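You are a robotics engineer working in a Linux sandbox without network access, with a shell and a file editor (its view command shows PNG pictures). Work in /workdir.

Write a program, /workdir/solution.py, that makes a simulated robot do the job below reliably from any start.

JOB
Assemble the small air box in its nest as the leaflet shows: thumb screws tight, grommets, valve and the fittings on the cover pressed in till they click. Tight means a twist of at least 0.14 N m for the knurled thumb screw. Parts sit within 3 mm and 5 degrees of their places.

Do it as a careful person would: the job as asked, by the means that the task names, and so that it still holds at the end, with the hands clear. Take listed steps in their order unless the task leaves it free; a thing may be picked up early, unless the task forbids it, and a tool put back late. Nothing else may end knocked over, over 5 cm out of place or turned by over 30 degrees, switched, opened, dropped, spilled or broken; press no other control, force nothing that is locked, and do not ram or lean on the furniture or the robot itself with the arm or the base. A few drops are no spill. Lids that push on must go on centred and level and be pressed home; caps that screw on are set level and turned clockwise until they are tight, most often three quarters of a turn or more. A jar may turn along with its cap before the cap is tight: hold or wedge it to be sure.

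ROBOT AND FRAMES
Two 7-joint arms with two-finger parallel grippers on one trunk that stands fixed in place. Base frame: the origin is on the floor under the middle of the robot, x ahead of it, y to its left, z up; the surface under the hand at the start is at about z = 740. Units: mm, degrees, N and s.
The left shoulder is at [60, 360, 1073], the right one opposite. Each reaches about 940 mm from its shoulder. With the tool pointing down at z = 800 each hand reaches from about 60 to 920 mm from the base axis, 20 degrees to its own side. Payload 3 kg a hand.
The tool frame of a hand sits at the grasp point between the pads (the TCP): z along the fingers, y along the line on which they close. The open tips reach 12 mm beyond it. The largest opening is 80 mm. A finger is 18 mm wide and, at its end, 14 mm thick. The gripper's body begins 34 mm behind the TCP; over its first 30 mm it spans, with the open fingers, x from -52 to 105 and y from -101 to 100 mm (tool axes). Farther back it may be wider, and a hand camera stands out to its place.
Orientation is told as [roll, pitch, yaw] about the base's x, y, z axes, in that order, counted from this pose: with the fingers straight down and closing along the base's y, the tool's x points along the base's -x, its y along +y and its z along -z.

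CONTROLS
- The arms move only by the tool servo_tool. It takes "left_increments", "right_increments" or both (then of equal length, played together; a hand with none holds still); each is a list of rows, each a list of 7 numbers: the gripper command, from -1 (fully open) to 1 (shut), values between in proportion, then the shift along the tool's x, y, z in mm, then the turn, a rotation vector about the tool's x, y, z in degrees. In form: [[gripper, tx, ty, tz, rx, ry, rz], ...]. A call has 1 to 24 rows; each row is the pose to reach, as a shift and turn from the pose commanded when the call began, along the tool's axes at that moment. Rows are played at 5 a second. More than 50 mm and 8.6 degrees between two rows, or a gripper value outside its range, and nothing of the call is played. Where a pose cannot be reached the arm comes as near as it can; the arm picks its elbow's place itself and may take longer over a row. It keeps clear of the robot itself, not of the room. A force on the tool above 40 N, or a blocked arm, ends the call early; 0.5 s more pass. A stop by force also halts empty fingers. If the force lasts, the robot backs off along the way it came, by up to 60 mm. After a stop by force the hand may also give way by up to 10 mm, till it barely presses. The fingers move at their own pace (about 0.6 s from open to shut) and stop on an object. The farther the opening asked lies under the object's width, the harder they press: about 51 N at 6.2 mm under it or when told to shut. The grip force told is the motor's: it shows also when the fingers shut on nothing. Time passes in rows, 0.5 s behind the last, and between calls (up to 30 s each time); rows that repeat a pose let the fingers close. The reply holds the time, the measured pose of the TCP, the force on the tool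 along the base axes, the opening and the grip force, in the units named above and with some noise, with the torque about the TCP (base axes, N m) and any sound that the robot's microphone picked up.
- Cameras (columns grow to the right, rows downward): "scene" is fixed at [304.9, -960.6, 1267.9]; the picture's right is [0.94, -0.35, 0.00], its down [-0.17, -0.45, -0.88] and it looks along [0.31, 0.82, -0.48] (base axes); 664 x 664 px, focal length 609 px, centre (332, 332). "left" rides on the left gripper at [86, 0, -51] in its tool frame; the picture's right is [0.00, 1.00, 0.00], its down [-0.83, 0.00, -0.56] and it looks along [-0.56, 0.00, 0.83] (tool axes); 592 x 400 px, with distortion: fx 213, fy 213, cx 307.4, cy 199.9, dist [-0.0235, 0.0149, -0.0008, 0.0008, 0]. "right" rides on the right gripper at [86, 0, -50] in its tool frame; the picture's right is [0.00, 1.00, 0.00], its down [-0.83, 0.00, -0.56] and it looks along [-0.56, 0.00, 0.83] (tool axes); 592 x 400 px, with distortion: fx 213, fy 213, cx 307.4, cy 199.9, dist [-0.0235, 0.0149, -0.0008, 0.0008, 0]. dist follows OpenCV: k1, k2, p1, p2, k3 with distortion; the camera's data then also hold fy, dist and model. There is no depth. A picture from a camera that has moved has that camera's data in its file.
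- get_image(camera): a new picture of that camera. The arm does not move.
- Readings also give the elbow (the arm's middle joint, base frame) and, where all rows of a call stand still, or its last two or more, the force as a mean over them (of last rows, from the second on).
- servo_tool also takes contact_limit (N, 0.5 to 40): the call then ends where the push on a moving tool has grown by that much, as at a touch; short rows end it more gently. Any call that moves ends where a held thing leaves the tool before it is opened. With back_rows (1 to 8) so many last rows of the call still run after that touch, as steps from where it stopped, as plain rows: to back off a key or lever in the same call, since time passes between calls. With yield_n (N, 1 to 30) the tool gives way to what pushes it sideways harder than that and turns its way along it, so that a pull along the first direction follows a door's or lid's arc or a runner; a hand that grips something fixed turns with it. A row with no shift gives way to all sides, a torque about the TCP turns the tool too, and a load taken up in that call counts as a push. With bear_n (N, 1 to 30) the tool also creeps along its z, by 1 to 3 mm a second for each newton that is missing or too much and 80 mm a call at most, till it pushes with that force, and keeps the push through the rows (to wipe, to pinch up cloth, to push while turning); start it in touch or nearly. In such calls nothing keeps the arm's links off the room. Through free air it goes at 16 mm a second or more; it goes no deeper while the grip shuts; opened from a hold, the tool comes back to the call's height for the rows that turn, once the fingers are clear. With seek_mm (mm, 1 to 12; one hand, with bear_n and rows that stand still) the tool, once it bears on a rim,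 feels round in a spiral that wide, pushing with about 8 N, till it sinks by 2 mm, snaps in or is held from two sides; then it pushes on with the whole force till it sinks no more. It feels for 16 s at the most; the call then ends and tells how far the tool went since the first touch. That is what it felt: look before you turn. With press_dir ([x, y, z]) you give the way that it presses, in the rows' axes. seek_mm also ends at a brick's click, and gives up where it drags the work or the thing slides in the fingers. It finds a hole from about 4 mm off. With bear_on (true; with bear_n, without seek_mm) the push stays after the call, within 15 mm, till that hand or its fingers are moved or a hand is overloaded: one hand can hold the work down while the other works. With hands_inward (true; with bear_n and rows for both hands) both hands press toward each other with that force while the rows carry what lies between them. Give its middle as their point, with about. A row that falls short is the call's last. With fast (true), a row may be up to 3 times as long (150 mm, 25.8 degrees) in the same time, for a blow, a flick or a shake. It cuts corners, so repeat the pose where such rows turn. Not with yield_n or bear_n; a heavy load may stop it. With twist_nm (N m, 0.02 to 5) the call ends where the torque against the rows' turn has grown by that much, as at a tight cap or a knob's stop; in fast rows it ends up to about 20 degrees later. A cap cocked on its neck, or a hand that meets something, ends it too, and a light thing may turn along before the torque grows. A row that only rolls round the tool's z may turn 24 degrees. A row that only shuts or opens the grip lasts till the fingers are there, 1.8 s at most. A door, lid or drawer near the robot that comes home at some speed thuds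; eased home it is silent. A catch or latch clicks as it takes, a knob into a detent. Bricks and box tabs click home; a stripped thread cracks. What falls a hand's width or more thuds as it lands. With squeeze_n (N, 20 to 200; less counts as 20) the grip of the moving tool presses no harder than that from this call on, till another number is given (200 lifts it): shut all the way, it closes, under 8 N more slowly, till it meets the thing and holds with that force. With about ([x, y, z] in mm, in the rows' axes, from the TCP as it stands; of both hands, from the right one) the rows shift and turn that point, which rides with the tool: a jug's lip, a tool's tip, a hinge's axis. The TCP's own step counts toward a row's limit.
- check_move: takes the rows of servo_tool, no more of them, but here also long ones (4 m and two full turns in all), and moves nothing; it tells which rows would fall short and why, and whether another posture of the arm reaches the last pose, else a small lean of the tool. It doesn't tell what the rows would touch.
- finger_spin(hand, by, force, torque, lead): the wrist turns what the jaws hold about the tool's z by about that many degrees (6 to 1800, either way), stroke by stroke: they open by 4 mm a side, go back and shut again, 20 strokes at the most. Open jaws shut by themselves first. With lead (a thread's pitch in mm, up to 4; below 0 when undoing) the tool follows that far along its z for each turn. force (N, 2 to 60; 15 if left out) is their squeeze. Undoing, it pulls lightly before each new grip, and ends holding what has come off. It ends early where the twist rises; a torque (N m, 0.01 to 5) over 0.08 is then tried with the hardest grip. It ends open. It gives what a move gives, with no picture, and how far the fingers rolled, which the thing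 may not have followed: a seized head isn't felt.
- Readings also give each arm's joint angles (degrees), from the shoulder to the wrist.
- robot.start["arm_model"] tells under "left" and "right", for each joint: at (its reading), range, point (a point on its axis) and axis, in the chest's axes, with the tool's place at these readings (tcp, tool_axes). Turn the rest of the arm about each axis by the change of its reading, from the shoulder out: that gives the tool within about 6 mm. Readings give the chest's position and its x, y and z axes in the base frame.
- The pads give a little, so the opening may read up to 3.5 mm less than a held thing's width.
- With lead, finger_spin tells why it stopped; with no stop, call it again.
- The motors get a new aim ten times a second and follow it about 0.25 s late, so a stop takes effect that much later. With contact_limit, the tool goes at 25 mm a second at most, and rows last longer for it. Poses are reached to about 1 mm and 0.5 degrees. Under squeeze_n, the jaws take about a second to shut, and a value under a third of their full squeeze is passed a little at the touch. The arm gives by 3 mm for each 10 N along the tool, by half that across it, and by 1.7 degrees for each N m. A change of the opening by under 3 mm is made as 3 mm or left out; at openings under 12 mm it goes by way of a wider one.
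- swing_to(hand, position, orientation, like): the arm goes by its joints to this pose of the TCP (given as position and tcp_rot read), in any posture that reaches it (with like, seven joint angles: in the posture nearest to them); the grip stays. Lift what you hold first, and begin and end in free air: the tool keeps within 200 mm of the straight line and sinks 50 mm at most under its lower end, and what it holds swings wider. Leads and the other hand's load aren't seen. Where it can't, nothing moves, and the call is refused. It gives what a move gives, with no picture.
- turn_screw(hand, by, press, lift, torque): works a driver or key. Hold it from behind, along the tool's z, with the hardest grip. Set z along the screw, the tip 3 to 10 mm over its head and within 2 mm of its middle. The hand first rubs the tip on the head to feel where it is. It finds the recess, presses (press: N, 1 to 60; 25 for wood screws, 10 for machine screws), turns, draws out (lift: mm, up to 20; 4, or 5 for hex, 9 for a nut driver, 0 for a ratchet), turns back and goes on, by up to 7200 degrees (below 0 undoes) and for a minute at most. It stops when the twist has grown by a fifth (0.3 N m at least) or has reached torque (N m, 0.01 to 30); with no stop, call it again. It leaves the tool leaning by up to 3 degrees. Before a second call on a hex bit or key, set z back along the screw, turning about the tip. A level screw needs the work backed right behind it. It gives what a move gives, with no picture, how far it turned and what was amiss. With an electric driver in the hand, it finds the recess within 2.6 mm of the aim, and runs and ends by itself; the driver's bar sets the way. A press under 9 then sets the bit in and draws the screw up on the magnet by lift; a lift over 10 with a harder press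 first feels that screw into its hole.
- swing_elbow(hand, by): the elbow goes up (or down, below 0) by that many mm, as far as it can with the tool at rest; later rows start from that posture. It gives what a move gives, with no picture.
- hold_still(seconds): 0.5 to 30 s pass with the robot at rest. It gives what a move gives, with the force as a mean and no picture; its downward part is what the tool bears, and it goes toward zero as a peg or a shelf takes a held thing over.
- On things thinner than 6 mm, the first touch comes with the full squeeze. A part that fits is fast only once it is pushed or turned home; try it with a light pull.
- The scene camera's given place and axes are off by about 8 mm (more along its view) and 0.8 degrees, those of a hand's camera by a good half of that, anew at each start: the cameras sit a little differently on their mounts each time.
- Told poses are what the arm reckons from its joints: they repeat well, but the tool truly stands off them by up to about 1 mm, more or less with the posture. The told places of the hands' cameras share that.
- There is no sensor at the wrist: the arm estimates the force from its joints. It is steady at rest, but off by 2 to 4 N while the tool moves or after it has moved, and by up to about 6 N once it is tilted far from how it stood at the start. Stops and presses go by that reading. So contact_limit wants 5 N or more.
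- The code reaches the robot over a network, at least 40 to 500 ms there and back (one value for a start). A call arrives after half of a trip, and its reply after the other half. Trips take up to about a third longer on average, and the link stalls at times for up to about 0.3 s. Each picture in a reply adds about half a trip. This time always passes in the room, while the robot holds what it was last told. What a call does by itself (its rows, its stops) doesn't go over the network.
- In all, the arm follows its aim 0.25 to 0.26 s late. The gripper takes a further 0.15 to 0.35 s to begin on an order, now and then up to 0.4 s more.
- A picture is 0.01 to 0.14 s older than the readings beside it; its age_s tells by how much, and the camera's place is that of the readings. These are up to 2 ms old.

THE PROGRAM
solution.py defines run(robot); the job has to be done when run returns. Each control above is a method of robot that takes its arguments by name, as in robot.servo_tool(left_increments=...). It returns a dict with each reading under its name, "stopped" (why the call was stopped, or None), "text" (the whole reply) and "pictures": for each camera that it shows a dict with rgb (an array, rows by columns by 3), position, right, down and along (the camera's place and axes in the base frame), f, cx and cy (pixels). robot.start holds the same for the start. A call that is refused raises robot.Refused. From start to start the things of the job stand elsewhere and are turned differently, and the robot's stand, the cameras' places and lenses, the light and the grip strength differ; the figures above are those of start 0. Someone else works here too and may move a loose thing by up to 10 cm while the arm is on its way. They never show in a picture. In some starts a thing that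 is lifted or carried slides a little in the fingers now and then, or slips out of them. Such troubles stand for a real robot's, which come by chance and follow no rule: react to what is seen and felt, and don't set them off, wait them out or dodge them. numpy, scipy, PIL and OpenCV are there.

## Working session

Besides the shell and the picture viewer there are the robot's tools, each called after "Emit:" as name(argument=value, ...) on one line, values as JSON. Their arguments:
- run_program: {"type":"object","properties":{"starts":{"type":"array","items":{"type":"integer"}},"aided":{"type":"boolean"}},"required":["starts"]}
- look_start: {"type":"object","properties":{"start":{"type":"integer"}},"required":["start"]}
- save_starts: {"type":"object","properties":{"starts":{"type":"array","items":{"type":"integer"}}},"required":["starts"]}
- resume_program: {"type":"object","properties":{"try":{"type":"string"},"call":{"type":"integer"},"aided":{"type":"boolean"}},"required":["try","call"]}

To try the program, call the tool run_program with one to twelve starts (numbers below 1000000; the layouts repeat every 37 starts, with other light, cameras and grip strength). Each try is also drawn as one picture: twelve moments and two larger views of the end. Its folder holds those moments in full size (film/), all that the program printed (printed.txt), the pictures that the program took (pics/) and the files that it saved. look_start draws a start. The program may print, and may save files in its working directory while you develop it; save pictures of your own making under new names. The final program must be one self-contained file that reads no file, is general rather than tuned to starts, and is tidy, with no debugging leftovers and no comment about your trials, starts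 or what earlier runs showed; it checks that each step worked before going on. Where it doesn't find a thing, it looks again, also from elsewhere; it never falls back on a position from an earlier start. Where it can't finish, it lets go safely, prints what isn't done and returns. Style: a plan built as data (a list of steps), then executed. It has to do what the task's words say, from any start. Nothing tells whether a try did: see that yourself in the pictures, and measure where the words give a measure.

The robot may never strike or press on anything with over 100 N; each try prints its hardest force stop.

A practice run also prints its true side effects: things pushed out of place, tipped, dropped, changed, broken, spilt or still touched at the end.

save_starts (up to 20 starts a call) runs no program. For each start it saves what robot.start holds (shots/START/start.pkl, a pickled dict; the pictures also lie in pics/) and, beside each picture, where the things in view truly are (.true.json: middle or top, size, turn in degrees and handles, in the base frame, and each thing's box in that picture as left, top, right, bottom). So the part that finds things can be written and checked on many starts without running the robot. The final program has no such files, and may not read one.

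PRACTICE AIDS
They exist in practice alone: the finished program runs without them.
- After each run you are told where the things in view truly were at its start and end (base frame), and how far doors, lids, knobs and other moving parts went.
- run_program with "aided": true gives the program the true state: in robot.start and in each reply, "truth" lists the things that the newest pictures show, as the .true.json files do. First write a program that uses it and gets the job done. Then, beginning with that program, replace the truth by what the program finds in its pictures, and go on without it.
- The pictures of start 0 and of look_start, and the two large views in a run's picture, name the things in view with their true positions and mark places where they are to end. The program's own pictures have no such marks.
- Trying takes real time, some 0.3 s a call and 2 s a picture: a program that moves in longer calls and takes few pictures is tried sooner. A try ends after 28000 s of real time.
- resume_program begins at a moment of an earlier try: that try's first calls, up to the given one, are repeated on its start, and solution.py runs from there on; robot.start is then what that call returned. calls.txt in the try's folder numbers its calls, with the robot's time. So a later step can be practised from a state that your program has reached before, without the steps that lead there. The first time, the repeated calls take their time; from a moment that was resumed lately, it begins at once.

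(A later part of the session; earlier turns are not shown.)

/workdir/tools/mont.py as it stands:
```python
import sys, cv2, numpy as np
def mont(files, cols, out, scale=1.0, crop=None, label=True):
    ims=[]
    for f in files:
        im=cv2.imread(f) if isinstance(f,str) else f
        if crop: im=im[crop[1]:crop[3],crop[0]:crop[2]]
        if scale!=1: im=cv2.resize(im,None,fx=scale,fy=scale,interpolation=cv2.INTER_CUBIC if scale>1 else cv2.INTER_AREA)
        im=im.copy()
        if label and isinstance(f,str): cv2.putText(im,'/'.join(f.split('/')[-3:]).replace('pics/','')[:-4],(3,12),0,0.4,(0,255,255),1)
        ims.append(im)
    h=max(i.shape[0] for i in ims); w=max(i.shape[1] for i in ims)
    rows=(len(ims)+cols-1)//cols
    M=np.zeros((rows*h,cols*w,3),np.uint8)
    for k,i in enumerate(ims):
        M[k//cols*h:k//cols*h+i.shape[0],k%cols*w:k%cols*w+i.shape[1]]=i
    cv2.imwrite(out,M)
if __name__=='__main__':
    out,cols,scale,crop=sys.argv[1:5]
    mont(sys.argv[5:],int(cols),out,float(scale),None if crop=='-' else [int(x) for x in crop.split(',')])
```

View /workdir/runs/003_start6/pics/000_scene.png

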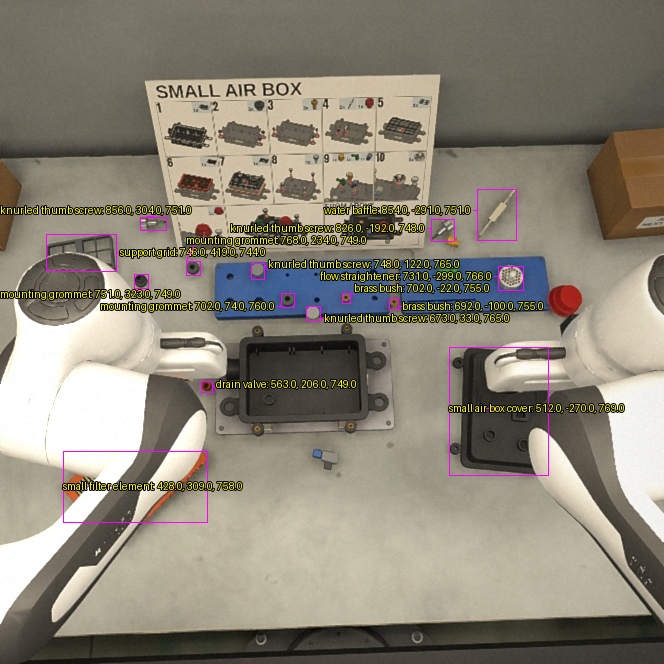

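```bash
cd /workdir; python3 - <<'E'
import pickle,numpy as np
for s in range(40):
    st=pickle.load(open(f'shots/{s}/start.pkl','rb'))
    p=st['pictures']['scene']; l=st['pictures']['left']; r=st['pictures']['right']
    print(s,p['position'],p['f'],p['rgb'].shape,l['f'],l['cx'],l['cy'],l['rgb'].shape,r['f'],st['left_position'],st['right_position'],st['chest position'], np.round(l['position']-st['left_position'],1))
E
python3 tools/mont.py v/b.png 3 1 60,100,664,620 shots/{10,11,12,13,14,15,16,17,18}/pics/000_scene.png
```

```text
0 [ 304.9 -960.6 1267.9] 608.9 (664, 664, 3) 213.0 307.4 199.9 (400, 592, 3) 213.0 [566.6, 214.3, 1088.5] [559.6, -339.1, 1026.4] [-0.1, -0.2, 1073.0] [-87.1   1.5  50.2]
1 [ 200.2  769.6 1201.7] 725.3 (664, 664, 3) 213.0 307.4 199.9 (400, 592, 3) 213.0 [512.5, 189.3, 1046.8] [530.7, -256.0, 1014.5] [-0.0, -0.1, 1073.0] [-85.   -0.3  50.3]
2 [   2.4 1026.7 1628.9] 904.5 (664, 664, 3) 213.0 307.4 199.9 (400, 592, 3) 213.0 [491.7, 188.3, 1108.5] [533.7, -280.5, 1058.0] [-0.1, 0.0, 1073.0] [-85.1  -0.7  50. ]
3 [ 112.1 -769.4 1102.1] 582.0 (664, 664, 3) 213.0 307.4 199.9 (400, 592, 3) 213.0 [519.3, 199.2, 1022.8] [467.7, -238.6, 1104.4] [0.1, -0.0, 1073.0] [-85.    0.3  50. ]
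4 [ -30.7 -645.3 1300.5] 804.7 (664, 664, 3) 213.0 307.4 199.9 (400, 592, 3) 213.0 [515.1, 316.4, 1054.5] [571.6, -157.5, 1077.0] [0.1, -0.0, 1073.1] [-84.8   0.8  50.2]
5 [  -9.6  679.3 1221.6] 668.2 (664, 664, 3) 213.0 307.4 199.9 (400, 592, 3) 213.0 [600.6, 242.9, 1065.0] [635.7, -290.2, 1018.7] [0.1, -0.0, 1073.0] [-86.9  -1.4  50.1]
6 [ 302.    19.7 1829.1] 682.9 (664, 664, 3) 213.0 307.4 199.9 (400, 592, 3) 213.0 [515.1, 230.8, 1023.4] [476.9, -251.8, 1079.0] [-0.0, 0.1, 1072.9] [-86.5   1.1  50.1]
7 [  36.2 -842.4 1298.9] 626.8 (664, 664, 3) 213.0 307.4 199.9 (400, 592, 3) 213.0 [566.5, 97.6, 1003.6] [527.5, -456.3, 1011.4] [0.0, 0.0, 1072.9] [-85.3  -1.1  50.4]
8 [  43.8  663.6 1463. ] 675.5 (664, 664, 3) 213.0 307.4 199.9 (400, 592, 3) 213.0 [589.8, 350.7, 1029.1] [523.4, -106.8, 1049.5] [0.0, -0.1, 1073.0] [-86.3   0.8  50.1]
9 [ 359.4 -802.8 1473. ] 711.9 (664, 664, 3) 213.0 307.4 199.9 (400, 592, 3) 213.0 [593.7, 210.5, 1070.2] [512.6, -195.0, 1083.7] [0.1, 0.0, 1072.9] [-87.5  -0.3  50.2]
10 [  207.4 -1118.5  1428.9] 912.2 (664, 664, 3) 213.0 307.4 199.9 (400, 592, 3) 213.0 [487.0, 179.9, 1072.1] [582.6, -282.1, 1058.1] [0.0, 0.0, 1073.0] [-84.9  -1.   50.2]
11 [ 326.7  835.4 1290.1] 724.4 (664, 664, 3) 213.0 307.4 199.9 (400, 592, 3) 213.0 [608.3, 229.4, 1049.6] [555.4, -181.1, 1022.3] [-0.0, -0.1, 1073.0] [-87.2   0.4  50.3]
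12 [ 271.9 -870.8 1217.4] 660.4 (664, 664, 3) 213.0 307.4 199.9 (400, 592, 3) 213.0 [488.0, 308.1, 1040.9] [642.1, -187.7, 1030.4] [0.1, -0.0, 1072.9] [-86.1  -1.4  49.8]
13 [   9.   836.1 1208.7] 765.4 (664, 664, 3) 213.0 307.4 199.9 (400, 592, 3) 213.0 [526.0, 331.6, 1023.6] [479.5, -73.7, 1033.6] [0.1, -0.0, 1072.9] [-86.1   1.4  50. ]
14 [-134.9 -950.1 1574.4] 912.2 (664, 664, 3) 213.0 307.4 199.9 (400, 592, 3) 213.0 [574.4, 238.7, 1066.6] [644.6, -230.1, 1071.1] [-0.1, 0.2, 1072.9] [-85.2   0.1  50.2]
15 [ 162.8  751.  1426.3] 719.5 (664, 664, 3) 213.0 307.4 199.9 (400, 592, 3) 213.0 [617.8, 192.6, 1099.8] [541.1, -243.2, 1099.5] [-0.1, -0.0, 1072.9] [-87.6  -1.   50. ]
16 [ -85.1  663.  1287.1] 787.3 (664, 664, 3) 213.0 307.4 199.9 (400, 592, 3) 213.0 [467.2, 321.7, 1105.4] [416.0, -582.5, 1073.9] [0.1, 0.0, 1072.9] [-86.1   1.7  50.2]
17 [ -62.2  816.4 1088.6] 753.7 (664, 664, 3) 213.0 307.4 199.9 (400, 592, 3) 213.0 [559.8, 327.7, 1021.8] [631.4, -211.6, 1051.8] [-0.0, 0.0, 1073.2] [-85.2   0.4  50.4]
18 [ 299.5   80.7 1854.5] 739.0 (664, 664, 3) 213.0 307.4 199.9 (400, 592, 3) 213.0 [601.6, 311.3, 1057.4] [537.1, -249.4, 1018.0] [-0.1, -0.1, 1072.8] [-84.6   0.   49.7]
19 [ 314.9 -832.  1448.6] 673.1 (664, 664, 3) 213.0 307.4 199.9 (400, 592, 3) 213.0 [561.3, 291.1, 1017.9] [641.0, -171.9, 1099.2] [0.1, 0.0, 1073.0] [-86.9  -0.1  49.9]
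20 [  99.6 -872.6 1283.9] 682.7 (664, 664, 3) 213.0 307.4 199.9 (400, 592, 3) 213.0 [600.0, 241.2, 1007.2] [608.1, -314.0, 1073.6] [0.1, -0.3, 1073.0] [-87.7   0.7  50.1]
21 [ 100.3  856.5 1131.4] 745.9 (664, 664, 3) 213.0 307.4 199.9 (400, 592, 3) 213.0 [494.5, 211.0, 1055.9] [517.8, -266.5, 1041.7] [0.0, 0.1, 1072.9] [-85.8  -1.7  50.3]
22 [ 108.6 1063.9 1587.1] 912.2 (664, 664, 3) 213.0 307.4 199.9 (400, 592, 3) 213.0 [652.3, 242.3, 1087.5] [523.8, -219.4, 1058.6] [0.0, -0.0, 1073.0] [-85.4   0.8  50.3]
23 [ 202.7 1148.  1680.1] 912.2 (664, 664, 3) 213.0 307.4 199.9 (400, 592, 3) 213.0 [486.1, 232.7, 1042.0] [477.6, -190.9, 1104.2] [-0.0, 0.0, 1073.1] [-86.7  -1.4  50. ]
24 [-217.6 -866.6 1373.1] 912.2 (664, 664, 3) 213.0 307.4 199.9 (400, 592, 3) 213.0 [625.7, 137.0, 1014.8] [548.0, -261.5, 1078.6] [-0.0, 0.1, 1073.1] [-86.8  -1.   50. ]
25 [  99.7 -988.8 1622.3] 873.7 (664, 664, 3) 213.0 307.4 199.9 (400, 592, 3) 213.0 [585.3, 278.3, 1100.0] [587.2, -239.9, 1094.4] [0.1, -0.0, 1073.0] [-84.7   0.9  49.8]
26 [ 346.6  889.2 1283.7] 754.3 (664, 664, 3) 213.0 307.4 199.9 (400, 592, 3) 213.0 [474.1, 213.1, 1054.9] [519.7, -217.6, 1016.5] [0.1, 0.1, 1073.0] [-84.8   0.1  49.9]
27 [ 254.8  945.7 1092.4] 728.9 (664, 664, 3) 213.0 307.4 199.9 (400, 592, 3) 213.0 [643.2, 259.9, 1007.1] [642.6, -193.9, 1040.2] [0.1, 0.2, 1072.9] [-86.9   0.4  50.3]
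28 [ 371.3 -801.8 1481.8] 680.7 (664, 664, 3) 213.0 307.4 199.9 (400, 592, 3) 213.0 [493.7, 233.7, 1025.9] [515.4, -252.3, 1049.7] [-0.1, -0.0, 1073.1] [-84.5  -1.   49.8]
29 [ -225.5 -1050.7  1478.5] 912.2 (664, 664, 3) 213.0 307.4 199.9 (400, 592, 3) 213.0 [481.0, 60.9, 1005.9] [485.8, -386.1, 1069.9] [0.0, -0.0, 1073.1] [-81.8  -0.1  46.1]
30 [ 167.3 -628.  1579.4] 827.7 (664, 664, 3) 213.0 307.4 199.9 (400, 592, 3) 213.0 [543.7, 216.8, 1047.5] [607.6, -196.2, 1104.5] [0.0, -0.1, 1072.9] [-85.6  -1.3  50.3]
31 [ 255.1 -770.5 1512.6] 639.7 (664, 664, 3) 213.0 307.4 199.9 (400, 592, 3) 213.0 [630.9, 254.8, 1016.7] [610.9, -239.8, 1109.2] [0.0, 0.0, 1073.0] [-85.9  -0.9  50. ]
32 [-170.8 -887.1 1656.1] 912.2 (664, 664, 3) 213.0 307.4 199.9 (400, 592, 3) 213.0 [633.8, 164.7, 1108.5] [640.7, -247.1, 1078.9] [-0.1, 0.0, 1073.1] [-86.3  -1.6  50. ]
33 [ 265.6 1044.8 1666. ] 912.2 (664, 664, 3) 213.0 307.4 199.9 (400, 592, 3) 213.0 [542.8, 277.2, 1095.2] [615.0, -256.2, 1031.8] [0.1, -0.1, 1073.0] [-86.6  -1.4  50.2]
34 [  72.7  660.5 1383.7] 592.6 (664, 664, 3) 213.0 307.4 199.9 (400, 592, 3) 213.0 [544.2, 293.3, 1083.3] [513.8, -196.6, 1007.8] [0.1, -0.1, 1073.1] [-86.7  -1.4  50.2]
35 [ 195.3  755.7 1387.1] 808.8 (664, 664, 3) 213.0 307.4 199.9 (400, 592, 3) 213.0 [584.8, 205.1, 1077.5] [520.5, -195.4, 1025.2] [0.0, 0.1, 1073.0] [-85.8   1.7  49.9]
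36 [ 259.5   59.4 1828.4] 778.0 (664, 664, 3) 213.0 307.4 199.9 (400, 592, 3) 213.0 [586.9, 279.3, 1109.2] [514.5, -310.9, 1003.5] [0.1, 0.1, 1073.0] [-87.7  -0.3  50.1]
37 [  63.3   -8.6 2165.3] 687.7 (664, 664, 3) 213.0 307.4 199.9 (400, 592, 3) 213.0 [632.1, 136.9, 1064.2] [458.9, -272.8, 1074.2] [-0.1, 0.0, 1073.1] [-85.3   0.   49.9]
38 [  69.8  687.6 1213.9] 732.1 (664, 664, 3) 213.0 307.4 199.9 (400, 592, 3) 213.0 [593.4, 267.0, 1054.7] [609.0, -215.2, 1052.2] [-0.1, 0.1, 1073.0] [-85.2   0.   50. ]
39 [ 274.9  -38.  1846.4] 728.4 (664, 664, 3) 213.0 307.4 199.9 (400, 592, 3) 213.0 [476.2, 244.1, 1059.3] [483.8, -252.8, 1108.5] [0.0, -0.0, 1073.1] [-87.5   1.4  49.8]
```

View /workdir/v/b.png

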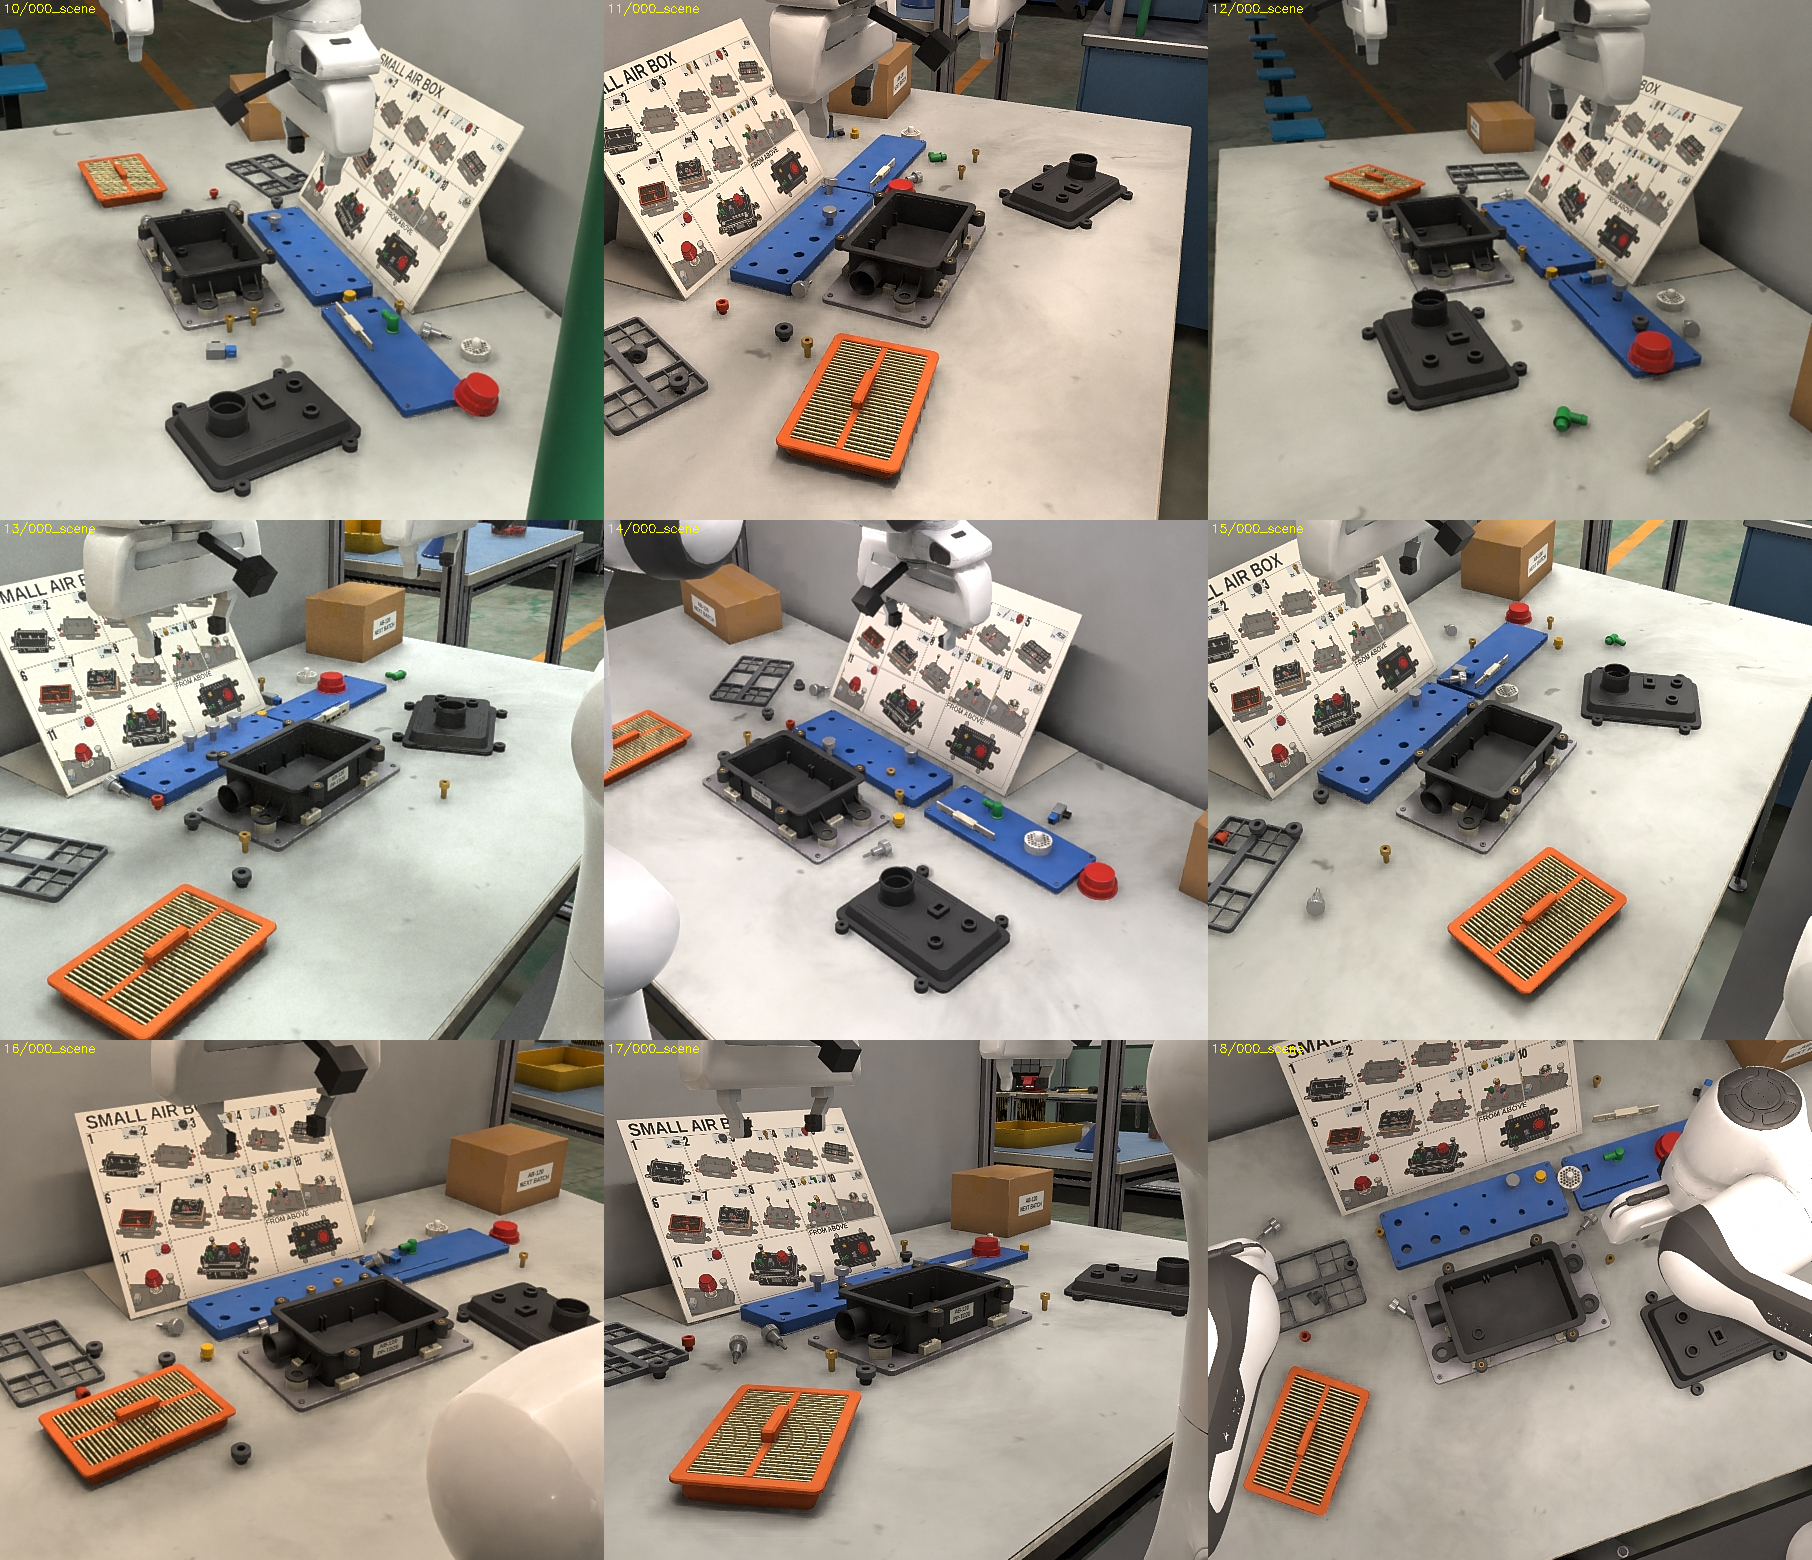

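```bash
cd /workdir; cat > tools/geo.py <<'E'
import json,cv2,numpy as np
class Cam:
    def __init__(s,d,rgb=None):
        s.p=np.array(d['position'],float)
        R=np.array([d['right'],d['down'],d['along']],float); U,_,V=np.linalg.svd(R); s.R=U@V
        s.K=np.array([[d['f'],0,d['cx']],[0,d.get('fy',d['f']),d['cy']],[0,0,1.]]); s.dist=np.array(d.get('dist',[0]*5),float); s.img=rgb
    def proj(s,P):
        P=np.asarray(P,float); q=(P.reshape(-1,3)-s.p)@s.R.T
        x=q[:,0]/q[:,2]; y=q[:,1]/q[:,2]; r2=x*x+y*y; k1,k2,p1,p2,k3=s.dist
        g=1+r2*(k1+r2*(k2+r2*k3))
        u=x*g+2*p1*x*y+p2*(r2+2*x*x); v=y*g+p1*(r2+2*y*y)+2*p2*x*y
        return np.stack([u*s.K[0,0]+s.K[0,2],v*s.K[1,1]+s.K[1,2]],1).reshape(P.shape[:-1]+(2,))
    def ray(s,uv):
        n=cv2.undistortPoints(np.array(uv,float).reshape(-1,1,2),s.K,s.dist).reshape(-1,2)
        d=np.c_[n,np.ones(len(n))]@s.R; return d/np.linalg.norm(d,axis=1,keepdims=True)
    def at(s,uv,z):
        d=s.ray(uv); return s.p+d*((z-s.p[2])/d[:,2])[:,None]
def load(path):
    return Cam(json.load(open(path[:-4]+'.json')),cv2.imread(path))
E
python3 - <<'E'
import sys; sys.path.insert(0,'tools')
from geo import *
c=load('shots/0/pics/000_scene.png')
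f=lambda x,y:(130+x/3,130+y/3)
print(c.at([f(780,440),f(1112,720)],740))
a=c.ray([f(985,65),f(1417,223)])
b=c.at([f(780,440),f(1112,720)],740)
for r,y in zip(a,b[:,1]): print(c.p+r*(y-c.p[1])/r[1])
print(c.at([f(420,495),f(610,465),f(725,595),f(515,630)],800))
print(c.at([f(392,550),f(535,770),f(775,715)],742))
E
```

```text
[[ 855.51825841  142.38216554  740.        ]
 [ 859.28692662 -268.56513247  740.        ]]
[997.55337974 142.38216554 996.91449482]
[ 997.60449811 -268.56513247 1001.32916522]
[[ 553.08274401   17.82193732  800.        ]
 [ 676.33651188   18.80150854  800.        ]
 [ 673.65563692 -164.62272226  800.        ]
 [ 554.80050878 -161.44705816  800.        ]]
[[ 544.76067385   65.03517471  742.        ]
 [ 549.2428481  -207.2608544   742.        ]
 [ 688.63666051 -202.24922887  742.        ]]
```

```bash
cd /workdir; mkdir -p exp; cat > exp/base.py <<'E'
import numpy as np, cv2, time, json, pickle
from scipy.spatial.transform import Rotation as Rot
R0=np.diag([-1.,1,-1])
def rpy(r,p,y): return Rot.from_euler('xyz',[r,p,y],degrees=True).as_matrix()@R0
class A:
    def __init__(s,robot,side):
        s.robot=robot; s.side=side; s.g=-1; s.read(robot.start); s.p=s.mp.copy(); s.R=s.mR.copy()
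    def read(s,r):
        s.r=r; k=s.side+'_'
        s.mp=np.array(r[k+'position'],float); s.mR=rpy(*r[k+'tcp_rot']); s.F=np.array(r[k+'force']); s.w=r[k+'gripper_width']; s.q=r[k+'joint angles']
    def rows(s,ps):
        return [[float(g)]+[float(x) for x in s.R.T@(p-s.p)]+[float(x) for x in Rot.from_matrix(s.R.T@R).as_rotvec(degrees=True)] for g,p,R in ps]
    def play(s,ps,**kw):
        r=getattr(s.robot,'servo_tool')(**{s.side+'_increments':s.rows(ps)},**kw); s.read(r)
        s.g=ps[-1][0]
        if r['stopped'] or 'bear_n' in kw or 'yield_n' in kw: s.p=s.mp.copy(); s.R=s.mR.copy(); print('STOP',r['stopped'])
        else: s.p=np.array(ps[-1][1],float); s.R=ps[-1][2]
        return r
    def go(s,p=None,R=None,g=None,step=45,rstep=8,hold=1,**kw):
        p=s.p if p is None else np.array(p,float); R=s.R if R is None else R; g=s.g if g is None else g
        rv=Rot.from_matrix(s.R.T@R).as_rotvec()
        n=int(max(1,np.ceil(np.linalg.norm(p-s.p)/step),np.ceil(np.degrees(np.linalg.norm(rv))/rstep)))
        ps=[(g,s.p+(p-s.p)*i/n,s.R@Rot.from_rotvec(rv*i/n).as_matrix()) for i in range(1,n+1)]
        ps+=[ps[-1]]*hold
        for i in range(0,len(ps),24):
            r=s.play(ps[i:i+24],**kw)
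            if r['stopped']: break
        return r
    def pic(s):
        r=s.robot.get_image(camera=s.side); return r
    def camto(s,c,R,**kw):
        return s.go(np.array(c,float)-R@np.array([86,0,-50.]),R,**kw)
def gw(w): return 1-w/40.
E
cat exp/base.py > solution.py; cat >> solution.py <<'E'
def run(robot):
    import os,sys
    print(os.getcwd(),os.listdir('.'),[m for m in dir(robot)])
    L=A(robot,'left'); R=A(robot,'right')
    t=time.time()
    r=R.go([450,-450,1050]); print(r['text'],list(r.keys()),list(r['pictures']),time.time()-t)
    n=np.array([-0.877,0,0.479]); up=np.array([0.479,0,0.877]); b=np.array([857,0,740.])
    Rl=rpy(0,-27,0)
    for h in (215,150):
        for y in (60,-60,-190):
            t=time.time()
            r=L.camto(b+up*h+n*135+[0,y,0],Rl); t1=time.time(); p=L.pic(); print(h,y,L.mp,L.p,r['t'],t1-t,time.time()-t1)
    print(p['text']); print(p.get('truth'))
    L.go([600,-60,950],rpy(0,0,0))
    L.camto([600,-70,960],rpy(0,30,0)); p=L.pic(); print(p.get('truth'))
    L.go([450,300,1000],rpy(0,0,0))
    R.camto([760,-330,930],rpy(0,20,0)); p=R.pic(); print(p.get('truth'))
E
```

```text
(no output)
```

Emit:
run_program(starts=[0], aided=true)

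```text
start 0: the program ran to its end; ended at 25 s after 19 calls; force stops 0; side effects: none; picture: runs/004_start0/film.png
truly, at the start (base frame, mm): water baffle middle [625.0, -568.0, 751.0], turned -74.0 degrees; support grid middle [715.0, 354.0, 744.0], turned -97.0 degrees; small filter element middle [417.0, 272.0, 758.0], turned -96.0 degrees; small air box cover middle [539.0, -384.0, 769.0], turned 116.0 degrees; brass bush middle [491.0, -80.0, 752.0], turned 118.0 degrees; brass bush middle [933.0, -365.0, 752.0], turned 106.0 degrees; brass bush middle [645.0, -215.0, 752.0], turned 102.0 degrees; flow straightener middle [809.0, -306.0, 766.0], turned -20.0 degrees; mounting grommet middle [715.0, 353.0, 758.0], turned -49.0 degrees; mounting grommet middle [523.0, 140.0, 749.0], turned 106.0 degrees; mounting grommet middle [818.0, -208.0, 759.0], turned 173.0 degrees; knurled thumb screw middle [592.0, 156.0, 748.0], turned -2.0 degrees; knurled thumb screw middle [537.0, 214.0, 748.0], turned 150.0 degrees; knurled thumb screw middle [715.0, -87.0, 751.0], turned 80.0 degrees; knurled thumb screw middle [798.0, -122.0, 765.0], turned -90.0 degrees; drain valve middle [625.0, 108.0, 749.0], turned -91.0 degrees
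truly, at the end (base frame, mm): water baffle middle [625.0, -568.0, 751.0], turned -74.0 degrees; support grid middle [715.0, 354.0, 744.0], turned -97.0 degrees; small filter element middle [417.0, 272.0, 758.0], turned -96.0 degrees; small air box cover middle [539.0, -384.0, 769.0], turned 116.0 degrees; brass bush middle [491.0, -80.0, 752.0], turned 118.0 degrees; brass bush middle [933.0, -365.0, 752.0], turned 106.0 degrees; brass bush middle [645.0, -215.0, 752.0], turned 102.0 degrees; flow straightener middle [809.0, -306.0, 766.0], turned -20.0 degrees; mounting grommet middle [715.0, 353.0, 758.0], turned -49.0 degrees; mounting grommet middle [523.0, 140.0, 749.0], turned 106.0 degrees; mounting grommet middle [818.0, -208.0, 759.0], turned 173.0 degrees; knurled thumb screw middle [592.0, 156.0, 748.0], turned -2.0 degrees; knurled thumb screw middle [537.0, 214.0, 748.0], turned 150.0 degrees; knurled thumb screw middle [715.0, -87.0, 751.0], turned 80.0 degrees; knurled thumb screw middle [798.0, -122.0, 765.0], turned -90.0 degrees; drain valve middle [625.0, 108.0, 749.0], turned -91.0 degrees
 [744.0, 787.0]}, {'name': 'drain valve', 'centre': [625.0, 108.0, 749.0], 'size': [16.0, 16.0, 18.0], 'yaw': -91.0, 'tilt': 0, 'foot_top_z': [740.0, 758.0]}]
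[{'name': 'water baffle', 'centre': [625.0, -568.0, 751.0], 'size': [12.0, 112.0, 22.0], 'yaw': -74.0, 'tilt': 0, 'foot_top_z': [740.0, 762.0]}, {'name': 'support grid', 'centre': [715.0, 354.0, 744.0], 'size': [171.0, 111.0, 9.0], 'yaw': -97.0, 'tilt': 0, 'foot_top_z': [740.0, 749.0]}, {'name': 'small filter element', 'centre': [417.0, 272.0, 758.0], 'size': [186.0, 126.0, 36.0], 'yaw': -96.0, 'tilt': 0, 'foot_top_z': [740.0, 776.0]}, {'name': 'small air box cover', 'centre': [539.0, -384.0, 769.0], 'size': [196.0, 172.0, 58.0], 'yaw': 116.0, 'tilt': 0, 'foot_top_z': [740.0, 798.0]}, {'name': 'brass bush', 'centre': [491.0, -80.0, 752.0], 'size': [14.0, 14.0, 25.0], 'yaw': 118.0, 'tilt': 0, 'foot_top_z': [740.0, 765.0]}, {'name': 'brass bush', 'centre': [933.0, -365.0, 752.0], 'size': [14.0, 14.0, 25.0], 'yaw': 106.0, 'tilt': 0, 'foot_top_z': [740.0, 765.0]}, {'name': 'brass bush', 'centre': [645.0, -215.0, 752.0], 'size': [14.0, 14.0, 25.0], 'yaw': 102.0, 'tilt': 0, 'foot_top_z': [740.0, 765.0]}, {'name': 'flow straightener', 'centre': [809.0, -306.0, 766.0], 'size': [39.0, 39.0, 26.0], 'yaw': -20.0, 'tilt': 0, 'foot_top_z': [753.0, 779.0]}, {'name': 'mounting grommet', 'centre': [715.0, 353.0, 758.0], 'size': [22.0, 22.0, 18.0], 'yaw': -49.0, 'tilt': 0, 'foot_top_z': [749.0, 767.0]}, {'name': 'mounting grommet', 'centre': [523.0, 140.0, 749.0], 'size': [22.0, 22.0, 18.0], 'yaw': 106.0, 'tilt': 0, 'foot_top_z': [740.0, 758.0]}, {'name': 'mounting grommet', 'centre': [818.0, -208.0, 759.0], 'size': [22.0, 22.0, 18.0], 'yaw': 173.0, 'tilt': 30, 'foot_top_z': [745.0, 773.0]}, {'name': 'knurled thumb screw', 'centre': [592.0, 156.0, 748.0], 'size': [22.0, 22.0, 43.0], 'yaw': -2.0, 'tilt': 74, 'foot_top_z': [731.0, 764.0]}, {'name': 'knurled thumb screw', 'centre': [537.0,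 214.0, 748.0], 'size': [22.0, 22.0, 43.0], 'yaw': 150.0, 'tilt': 75, 'foot_top_z': [729.0, 766.0]}, {'name': 'knurled thumb screw', 'centre': [715.0, -87.0, 751.0], 'size': [22.0, 22.0, 43.0], 'yaw': 80.0, 'tilt': 90, 'foot_top_z': [740.0, 762.0]}, {'name': 'knurled thumb screw', 'centre': [798.0, -122.0, 765.0], 'size': [22.0, 22.0, 43.0], 'yaw': -90.0, 'tilt': 0, 'foot_top_z': [744.0, 787.0]}, {'name': 'drain valve', 'centre': [625.0, 108.0, 749.0], 'size': [16.0, 16.0, 18.0], 'yaw': -91.0, 'tilt': 0, 'foot_top_z': [740.0, 758.0]}]
```

```bash
cd /workdir; ls -R runs/004_start0; cut -c1-900 runs/004_start0/printed.txt | head -70; cat runs/004_start0/calls.txt | cut -c1-200
```

```text
runs/004_start0:
calls.txt
film
film.png
pics
printed.txt
solution.py

runs/004_start0/film:
00_0s.png
01_0s.png
02_5s.png
03_5s.png
04_11s.png
05_11s.png
06_18s.png
07_18s.png
08_24s.png
09_24s.png
10_25s.png
11_25s.png

runs/004_start0/pics:
000_left.json
000_left.png
000_right.json
000_right.png
000_scene.json
000_scene.png
003_left.json
003_left.png
006_left.json
006_left.png
008_left.json
008_left.png
010_left.json
010_left.png
013_left.json
013_left.png
015_left.json
015_left.png
019_left.json
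019_left.png
023_right.json
023_right.png
/workdir/runs/004_start0 ['.link', 'solution.py', 'printed.txt', 'pics'] ['Refused', '__class__', '__delattr__', '__dict__', '__dir__', '__doc__', '__eq__', '__firstlineno__', '__format__', '__ge__', '__getattr__', '__getattribute__', '__getstate__', '__gt__', '__hash__', '__init__', '__init_subclass__', '__le__', '__lt__', '__module__', '__ne__', '__new__', '__reduce__', '__reduce_ex__', '__repr__', '__setattr__', '__sizeof__', '__static_attributes__', '__str__', '__subclasshook__', '__weakref__', '_answer', '_n', 'start']
t: 1.6
left_position: [566.6, 214.2, 1088.5]
left_tcp_rot: [0.0, -0.1, 0.0]
left_force: [0.7, 0.8, 0.1]
left_ft_torque: [-0.13, 0.13, 0.15]
left_gripper_width: 80.0
left_finger_force: 0.0
left_joint angles: [10.4, -4.3, 5.5, 121.0, 0.4, 63.2, 15.7]
left_elbow: [115.9, 342.0, 1393.9]
right_position: [449.5, -449.6, 1050.0]
right_tcp_rot: [0.0, -0.1, 0.0]
right_force: [1.4, 0.5, 0.4]
right_ft_torque: [0.11, 0.24, 0.01]
right_gripper_width: 80.0
right_finger_force: 0.0
right_joint angles: [-4.6, -24.8, -8.0, 147.2, -3.9, 57.4, -9.8]
right_elbow: [1.1, -367.0, 1394.1]
right joints allow a turn about the tool's z of: [180.0, -240.0]
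chest position: [-0.1, -0.2, 1073.0]
chest axes: [[1.0, -0.0002, 0.0], [0.0002, 1.0, 0.0], [0.0, 0.0, 1.0]] ['stopped', 'text', 't', 'left_position', 'left_tcp_rot', 'left_force', 'left_ft_torque', 'left_gripper_width', 'left_finger_force', 'left_joint angles', 'left_elbow', 'right_position', 'right_tcp_rot', 'right_force', 'right_ft_torque', 'right_gripper_width', 'right_finger_force', 'right_joint angles', 'right_elbow', "right joints allow a turn about the tool's z of", 'chest position', 'chest axes', 'truth', 'pictures'] [] 0.8019096851348877
215 60 [ 886.8   82.3 1001.2] [940.91608607  60.         987.71285677] 4.3 1.613520860671997 0.5846996307373047
215 -60 [ 886.3   80.  1001.9] [940.91608607 -60.         987.71285677] 5.5 0.5778756141662598 0.6841979026794434
215 -190 [ 885.1   76.8 1001.9] [ 940.91608607 -190.          987.71285677] 6.7 0.5930209159851074 0.4974629878997803
150 60 [850.8 326.7 946.2] [909.78108607  60.         930.70785677] 9.5 1.4115769863128662 0.766115665435791
150 -60 [850.4 205.5 946. ] [909.78108607 -60.         930.70785677] 11.3 0.8804872035980225 0.6586291790008545
150 -190 [850.4  76.3 946.1] [ 909.78108607 -190.          930.70785677] 13.2 0.880908727645874 0.5316264629364014
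taken
[{'name': 'water baffle', 'centre': [625.0, -568.0, 751.0], 'size': [12.0, 112.0, 22.0], 'yaw': -74.0, 'tilt': 0, 'foot_top_z': [740.0, 762.0]}, {'name': 'support grid', 'centre': [715.0, 354.0, 744.0], 'size': [171.0, 111.0, 9.0], 'yaw': -97.0, 'tilt': 0, 'foot_top_z': [740.0, 749.0]}, {'name': 'small filter element', 'centre': [417.0, 272.0, 758.0], 'size': [186.0, 126.0, 36.0], 'yaw': -96.0, 'tilt': 0, 'foot_top_z': [740.0, 776.0]}, {'name': 'small air box cover', 'centre': [539.0, -384.0, 769.0], 'size': [196.0, 172.0, 58.0], 'yaw': 116.0, 'tilt': 0, 'foot_top_z': [740.0, 798.0]}, {'name': 'brass bush', 'centre': [491.0, -80.0, 752.0], 'size': [14.0, 14.0, 25.0], 'yaw': 118.0, 'tilt': 0, 'foot_top_z': [740.0, 765.0]}, {'name': 'brass bush', 'centre': [933.0, -365.0, 752.0], 'size': [14.0, 14.0, 25.0], 'yaw': 106.0, 'tilt': 0, 'foot_top_z': [740.0, 765.0]}, {'name': 'brass bush', 'cen
[{'name': 'water baffle', 'centre': [625.0, -568.0, 751.0], 'size': [12.0, 112.0, 22.0], 'yaw': -74.0, 'tilt': 0, 'foot_top_z': [740.0, 762.0]}, {'name': 'support grid', 'centre': [715.0, 354.0, 744.0], 'size': [171.0, 111.0, 9.0], 'yaw': -97.0, 'tilt': 0, 'foot_top_z': [740.0, 749.0]}, {'name': 'small filter element', 'centre': [417.0, 272.0, 758.0], 'size': [186.0, 126.0, 36.0], 'yaw': -96.0, 'tilt': 0, 'foot_top_z': [740.0, 776.0]}, {'name': 'small air box cover', 'centre': [539.0, -384.0, 769.0], 'size': [196.0, 172.0, 58.0], 'yaw': 116.0, 'tilt': 0, 'foot_top_z': [740.0, 798.0]}, {'name': 'brass bush', 'centre': [491.0, -80.0, 752.0], 'size': [14.0, 14.0, 25.0], 'yaw': 118.0, 'tilt': 0, 'foot_top_z': [740.0, 765.0]}, {'name': 'brass bush', 'centre': [933.0, -365.0, 752.0], 'size': [14.0, 14.0, 25.0], 'yaw': 106.0, 'tilt': 0, 'foot_top_z': [740.0, 765.0]}, {'name': 'brass bush',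 'cen
[{'name': 'water baffle', 'centre': [625.0, -568.0, 751.0], 'size': [12.0, 112.0, 22.0], 'yaw': -74.0, 'tilt': 0, 'foot_top_z': [740.0, 762.0]}, {'name': 'support grid', 'centre': [715.0, 354.0, 744.0], 'size': [171.0, 111.0, 9.0], 'yaw': -97.0, 'tilt': 0, 'foot_top_z': [740.0, 749.0]}, {'name': 'small filter element', 'centre': [417.0, 272.0, 758.0], 'size': [186.0, 126.0, 36.0], 'yaw': -96.0, 'tilt': 0, 'foot_top_z': [740.0, 776.0]}, {'name': 'small air box cover', 'centre': [539.0, -384.0, 769.0], 'size': [196.0, 172.0, 58.0], 'yaw': 116.0, 'tilt': 0, 'foot_top_z': [740.0, 798.0]}, {'name': 'brass bush', 'centre': [491.0, -80.0, 752.0], 'size': [14.0, 14.0, 25.0], 'yaw': 118.0, 'tilt': 0, 'foot_top_z': [740.0, 765.0]}, {'name': 'brass bush', 'centre': [933.0, -365.0, 752.0], 'size': [14.0, 14.0, 25.0], 'yaw': 106.0, 'tilt': 0, 'foot_top_z': [740.0, 765.0]}, {'name': 'brass bush', 'cen
1 1.6 s servo_tool
2 4.3 s servo_tool
3 4.5 s get_image
4 5.5 s servo_tool
5 5.7 s get_image
6 6.7 s servo_tool
7 6.9 s get_image
8 9.5 s servo_tool
9 9.7 s get_image
10 11.3 s servo_tool
11 11.5 s get_image
12 13.2 s servo_tool
13 13.4 s get_image
14 16.1 s servo_tool
15 17.8 s servo_tool
16 17.9 s get_image
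17 20.9 s servo_tool
18 24.2 s servo_tool
19 24.3 s get_image
```

```bash
cd /workdir; python3 tools/mont.py v/a.png 1 3 0,0,592,400 runs/004_start0/pics/003_left.png; python3 tools/mont.py v/b.png 2 1.5 - runs/004_start0/pics/0{13,15,19}_left.png runs/004_start0/pics/023_right.png
```

```text
(no output)
```

View /workdir/v/b.png

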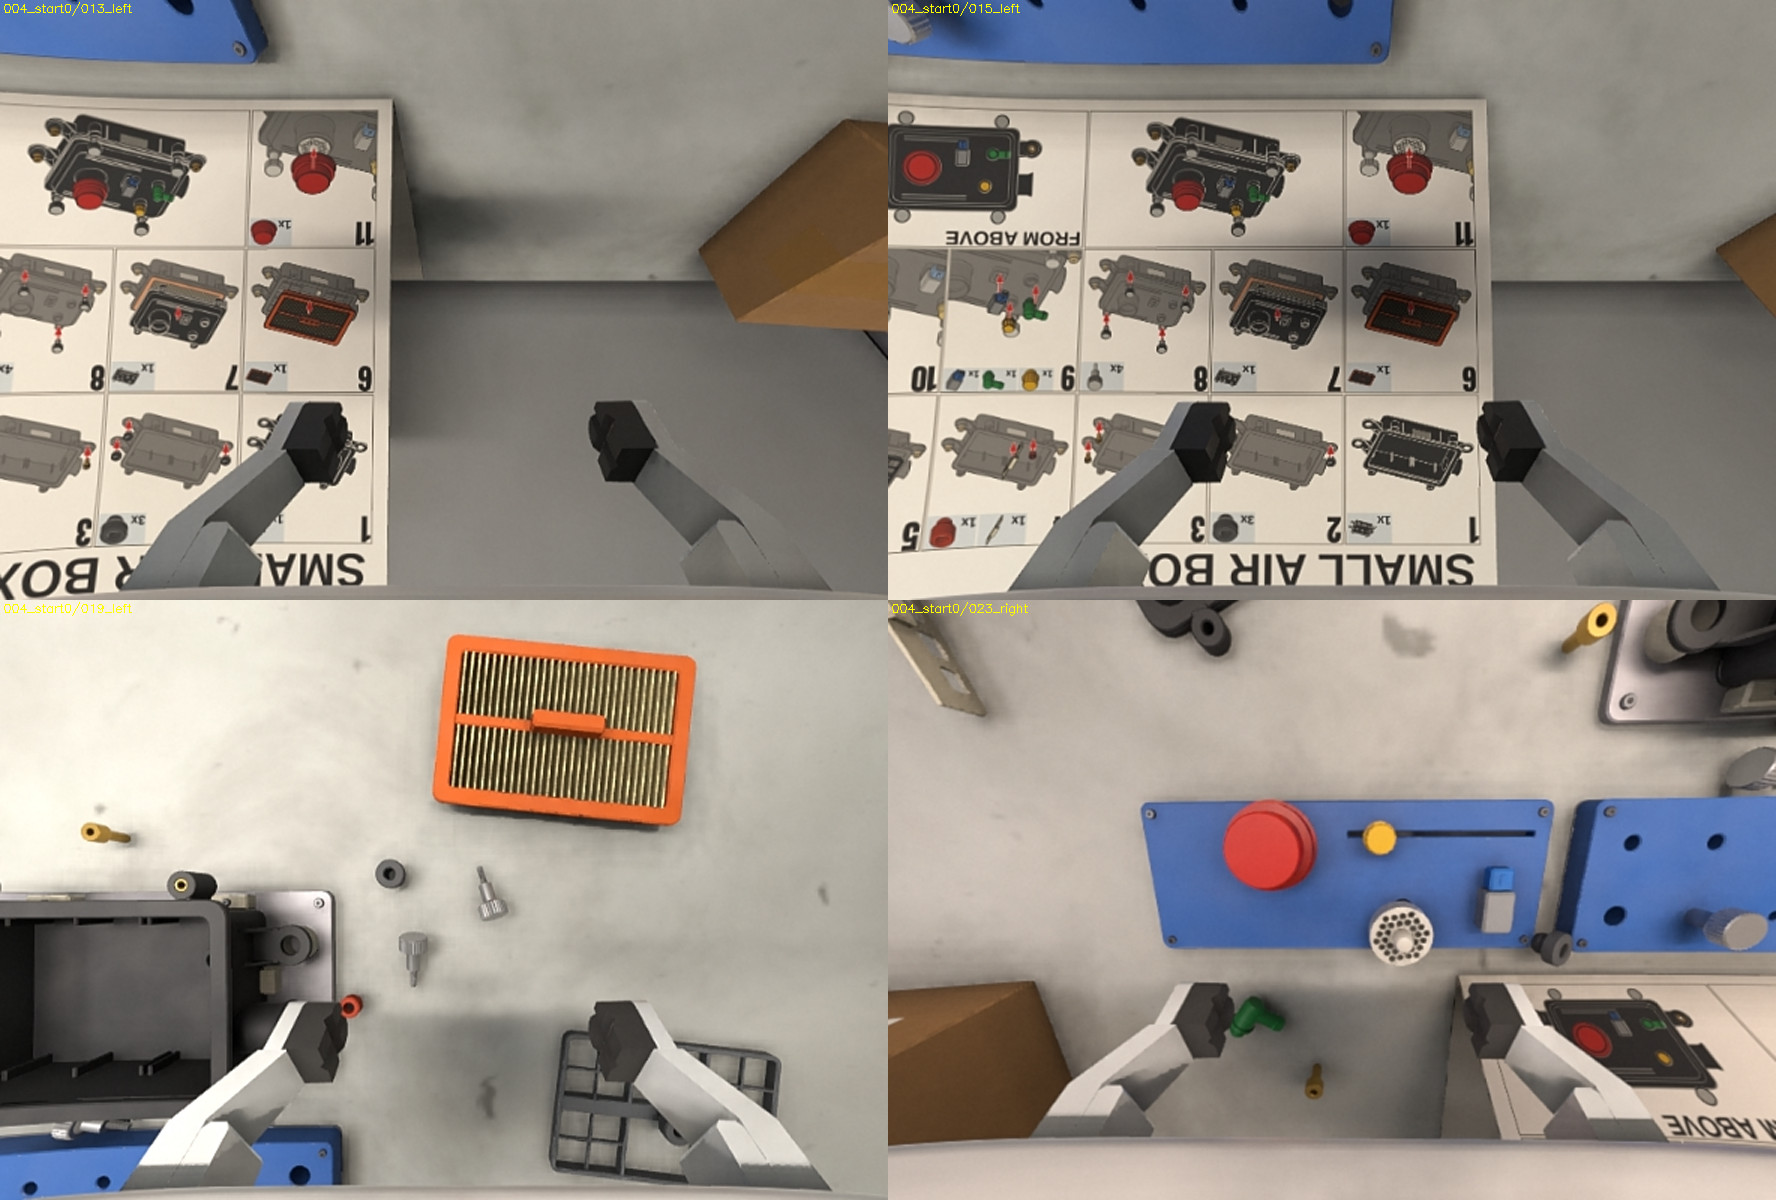

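```bash
cd /workdir; cat exp/base.py > solution.py; cat >> solution.py <<'E'
def run(robot):
    L=A(robot,'left'); R=A(robot,'right')
    r=R.go([450,-500,1050])
    n=np.array([-0.877,0,0.479]); up=np.array([0.479,0,0.877]); b=np.array([857,0,740.])
    Rl=rpy(0,-50,0)
    L.go([750,80,1000],Rl)
    for h,ys in ((205,(90,0,-80,-160,-220)),(125,(-220,-140,-60,20,100)),(85,(100,0,-100,-200))):
        for y in ys:
            r=L.camto(b+up*h+n*105+[0,y,0],Rl); p=L.pic(); print(h,y,L.mp,L.p,L.q)
    L.go([700,-100,950],Rl)
    L.go([600,-70,950],rpy(0,0,0))
    for c,Rr in (([615,-70,960],rpy(0,34,0)),([615,0,900],rpy(0,34,0)),([615,-140,900],rpy(0,34,0)),([520,-70,900],rpy(0,0,0))):
        L.camto(c,Rr); L.pic(); print(L.mp,L.p,L.q)
    L.go([600,-70,950],rpy(0,0,0))
    L.go([620,-20,950],rpy(0,0,-90)); L.go([620,-20,850]); L.pic()
    L.go([620,-20,950]);L.go([620,-120,950],rpy(0,0,0));L.go([620,-120,950],rpy(0,0,90)); L.go([620,-120,850]); L.pic()
    print(L.r['text'])
    print(robot.check_move(left_increments=[[-1,-400,0,0,0,0,0],[-1,0,-500,0,0,0,0],[-1,0,0,0,0,0,170]]))
E
```

```text
(no output)
```

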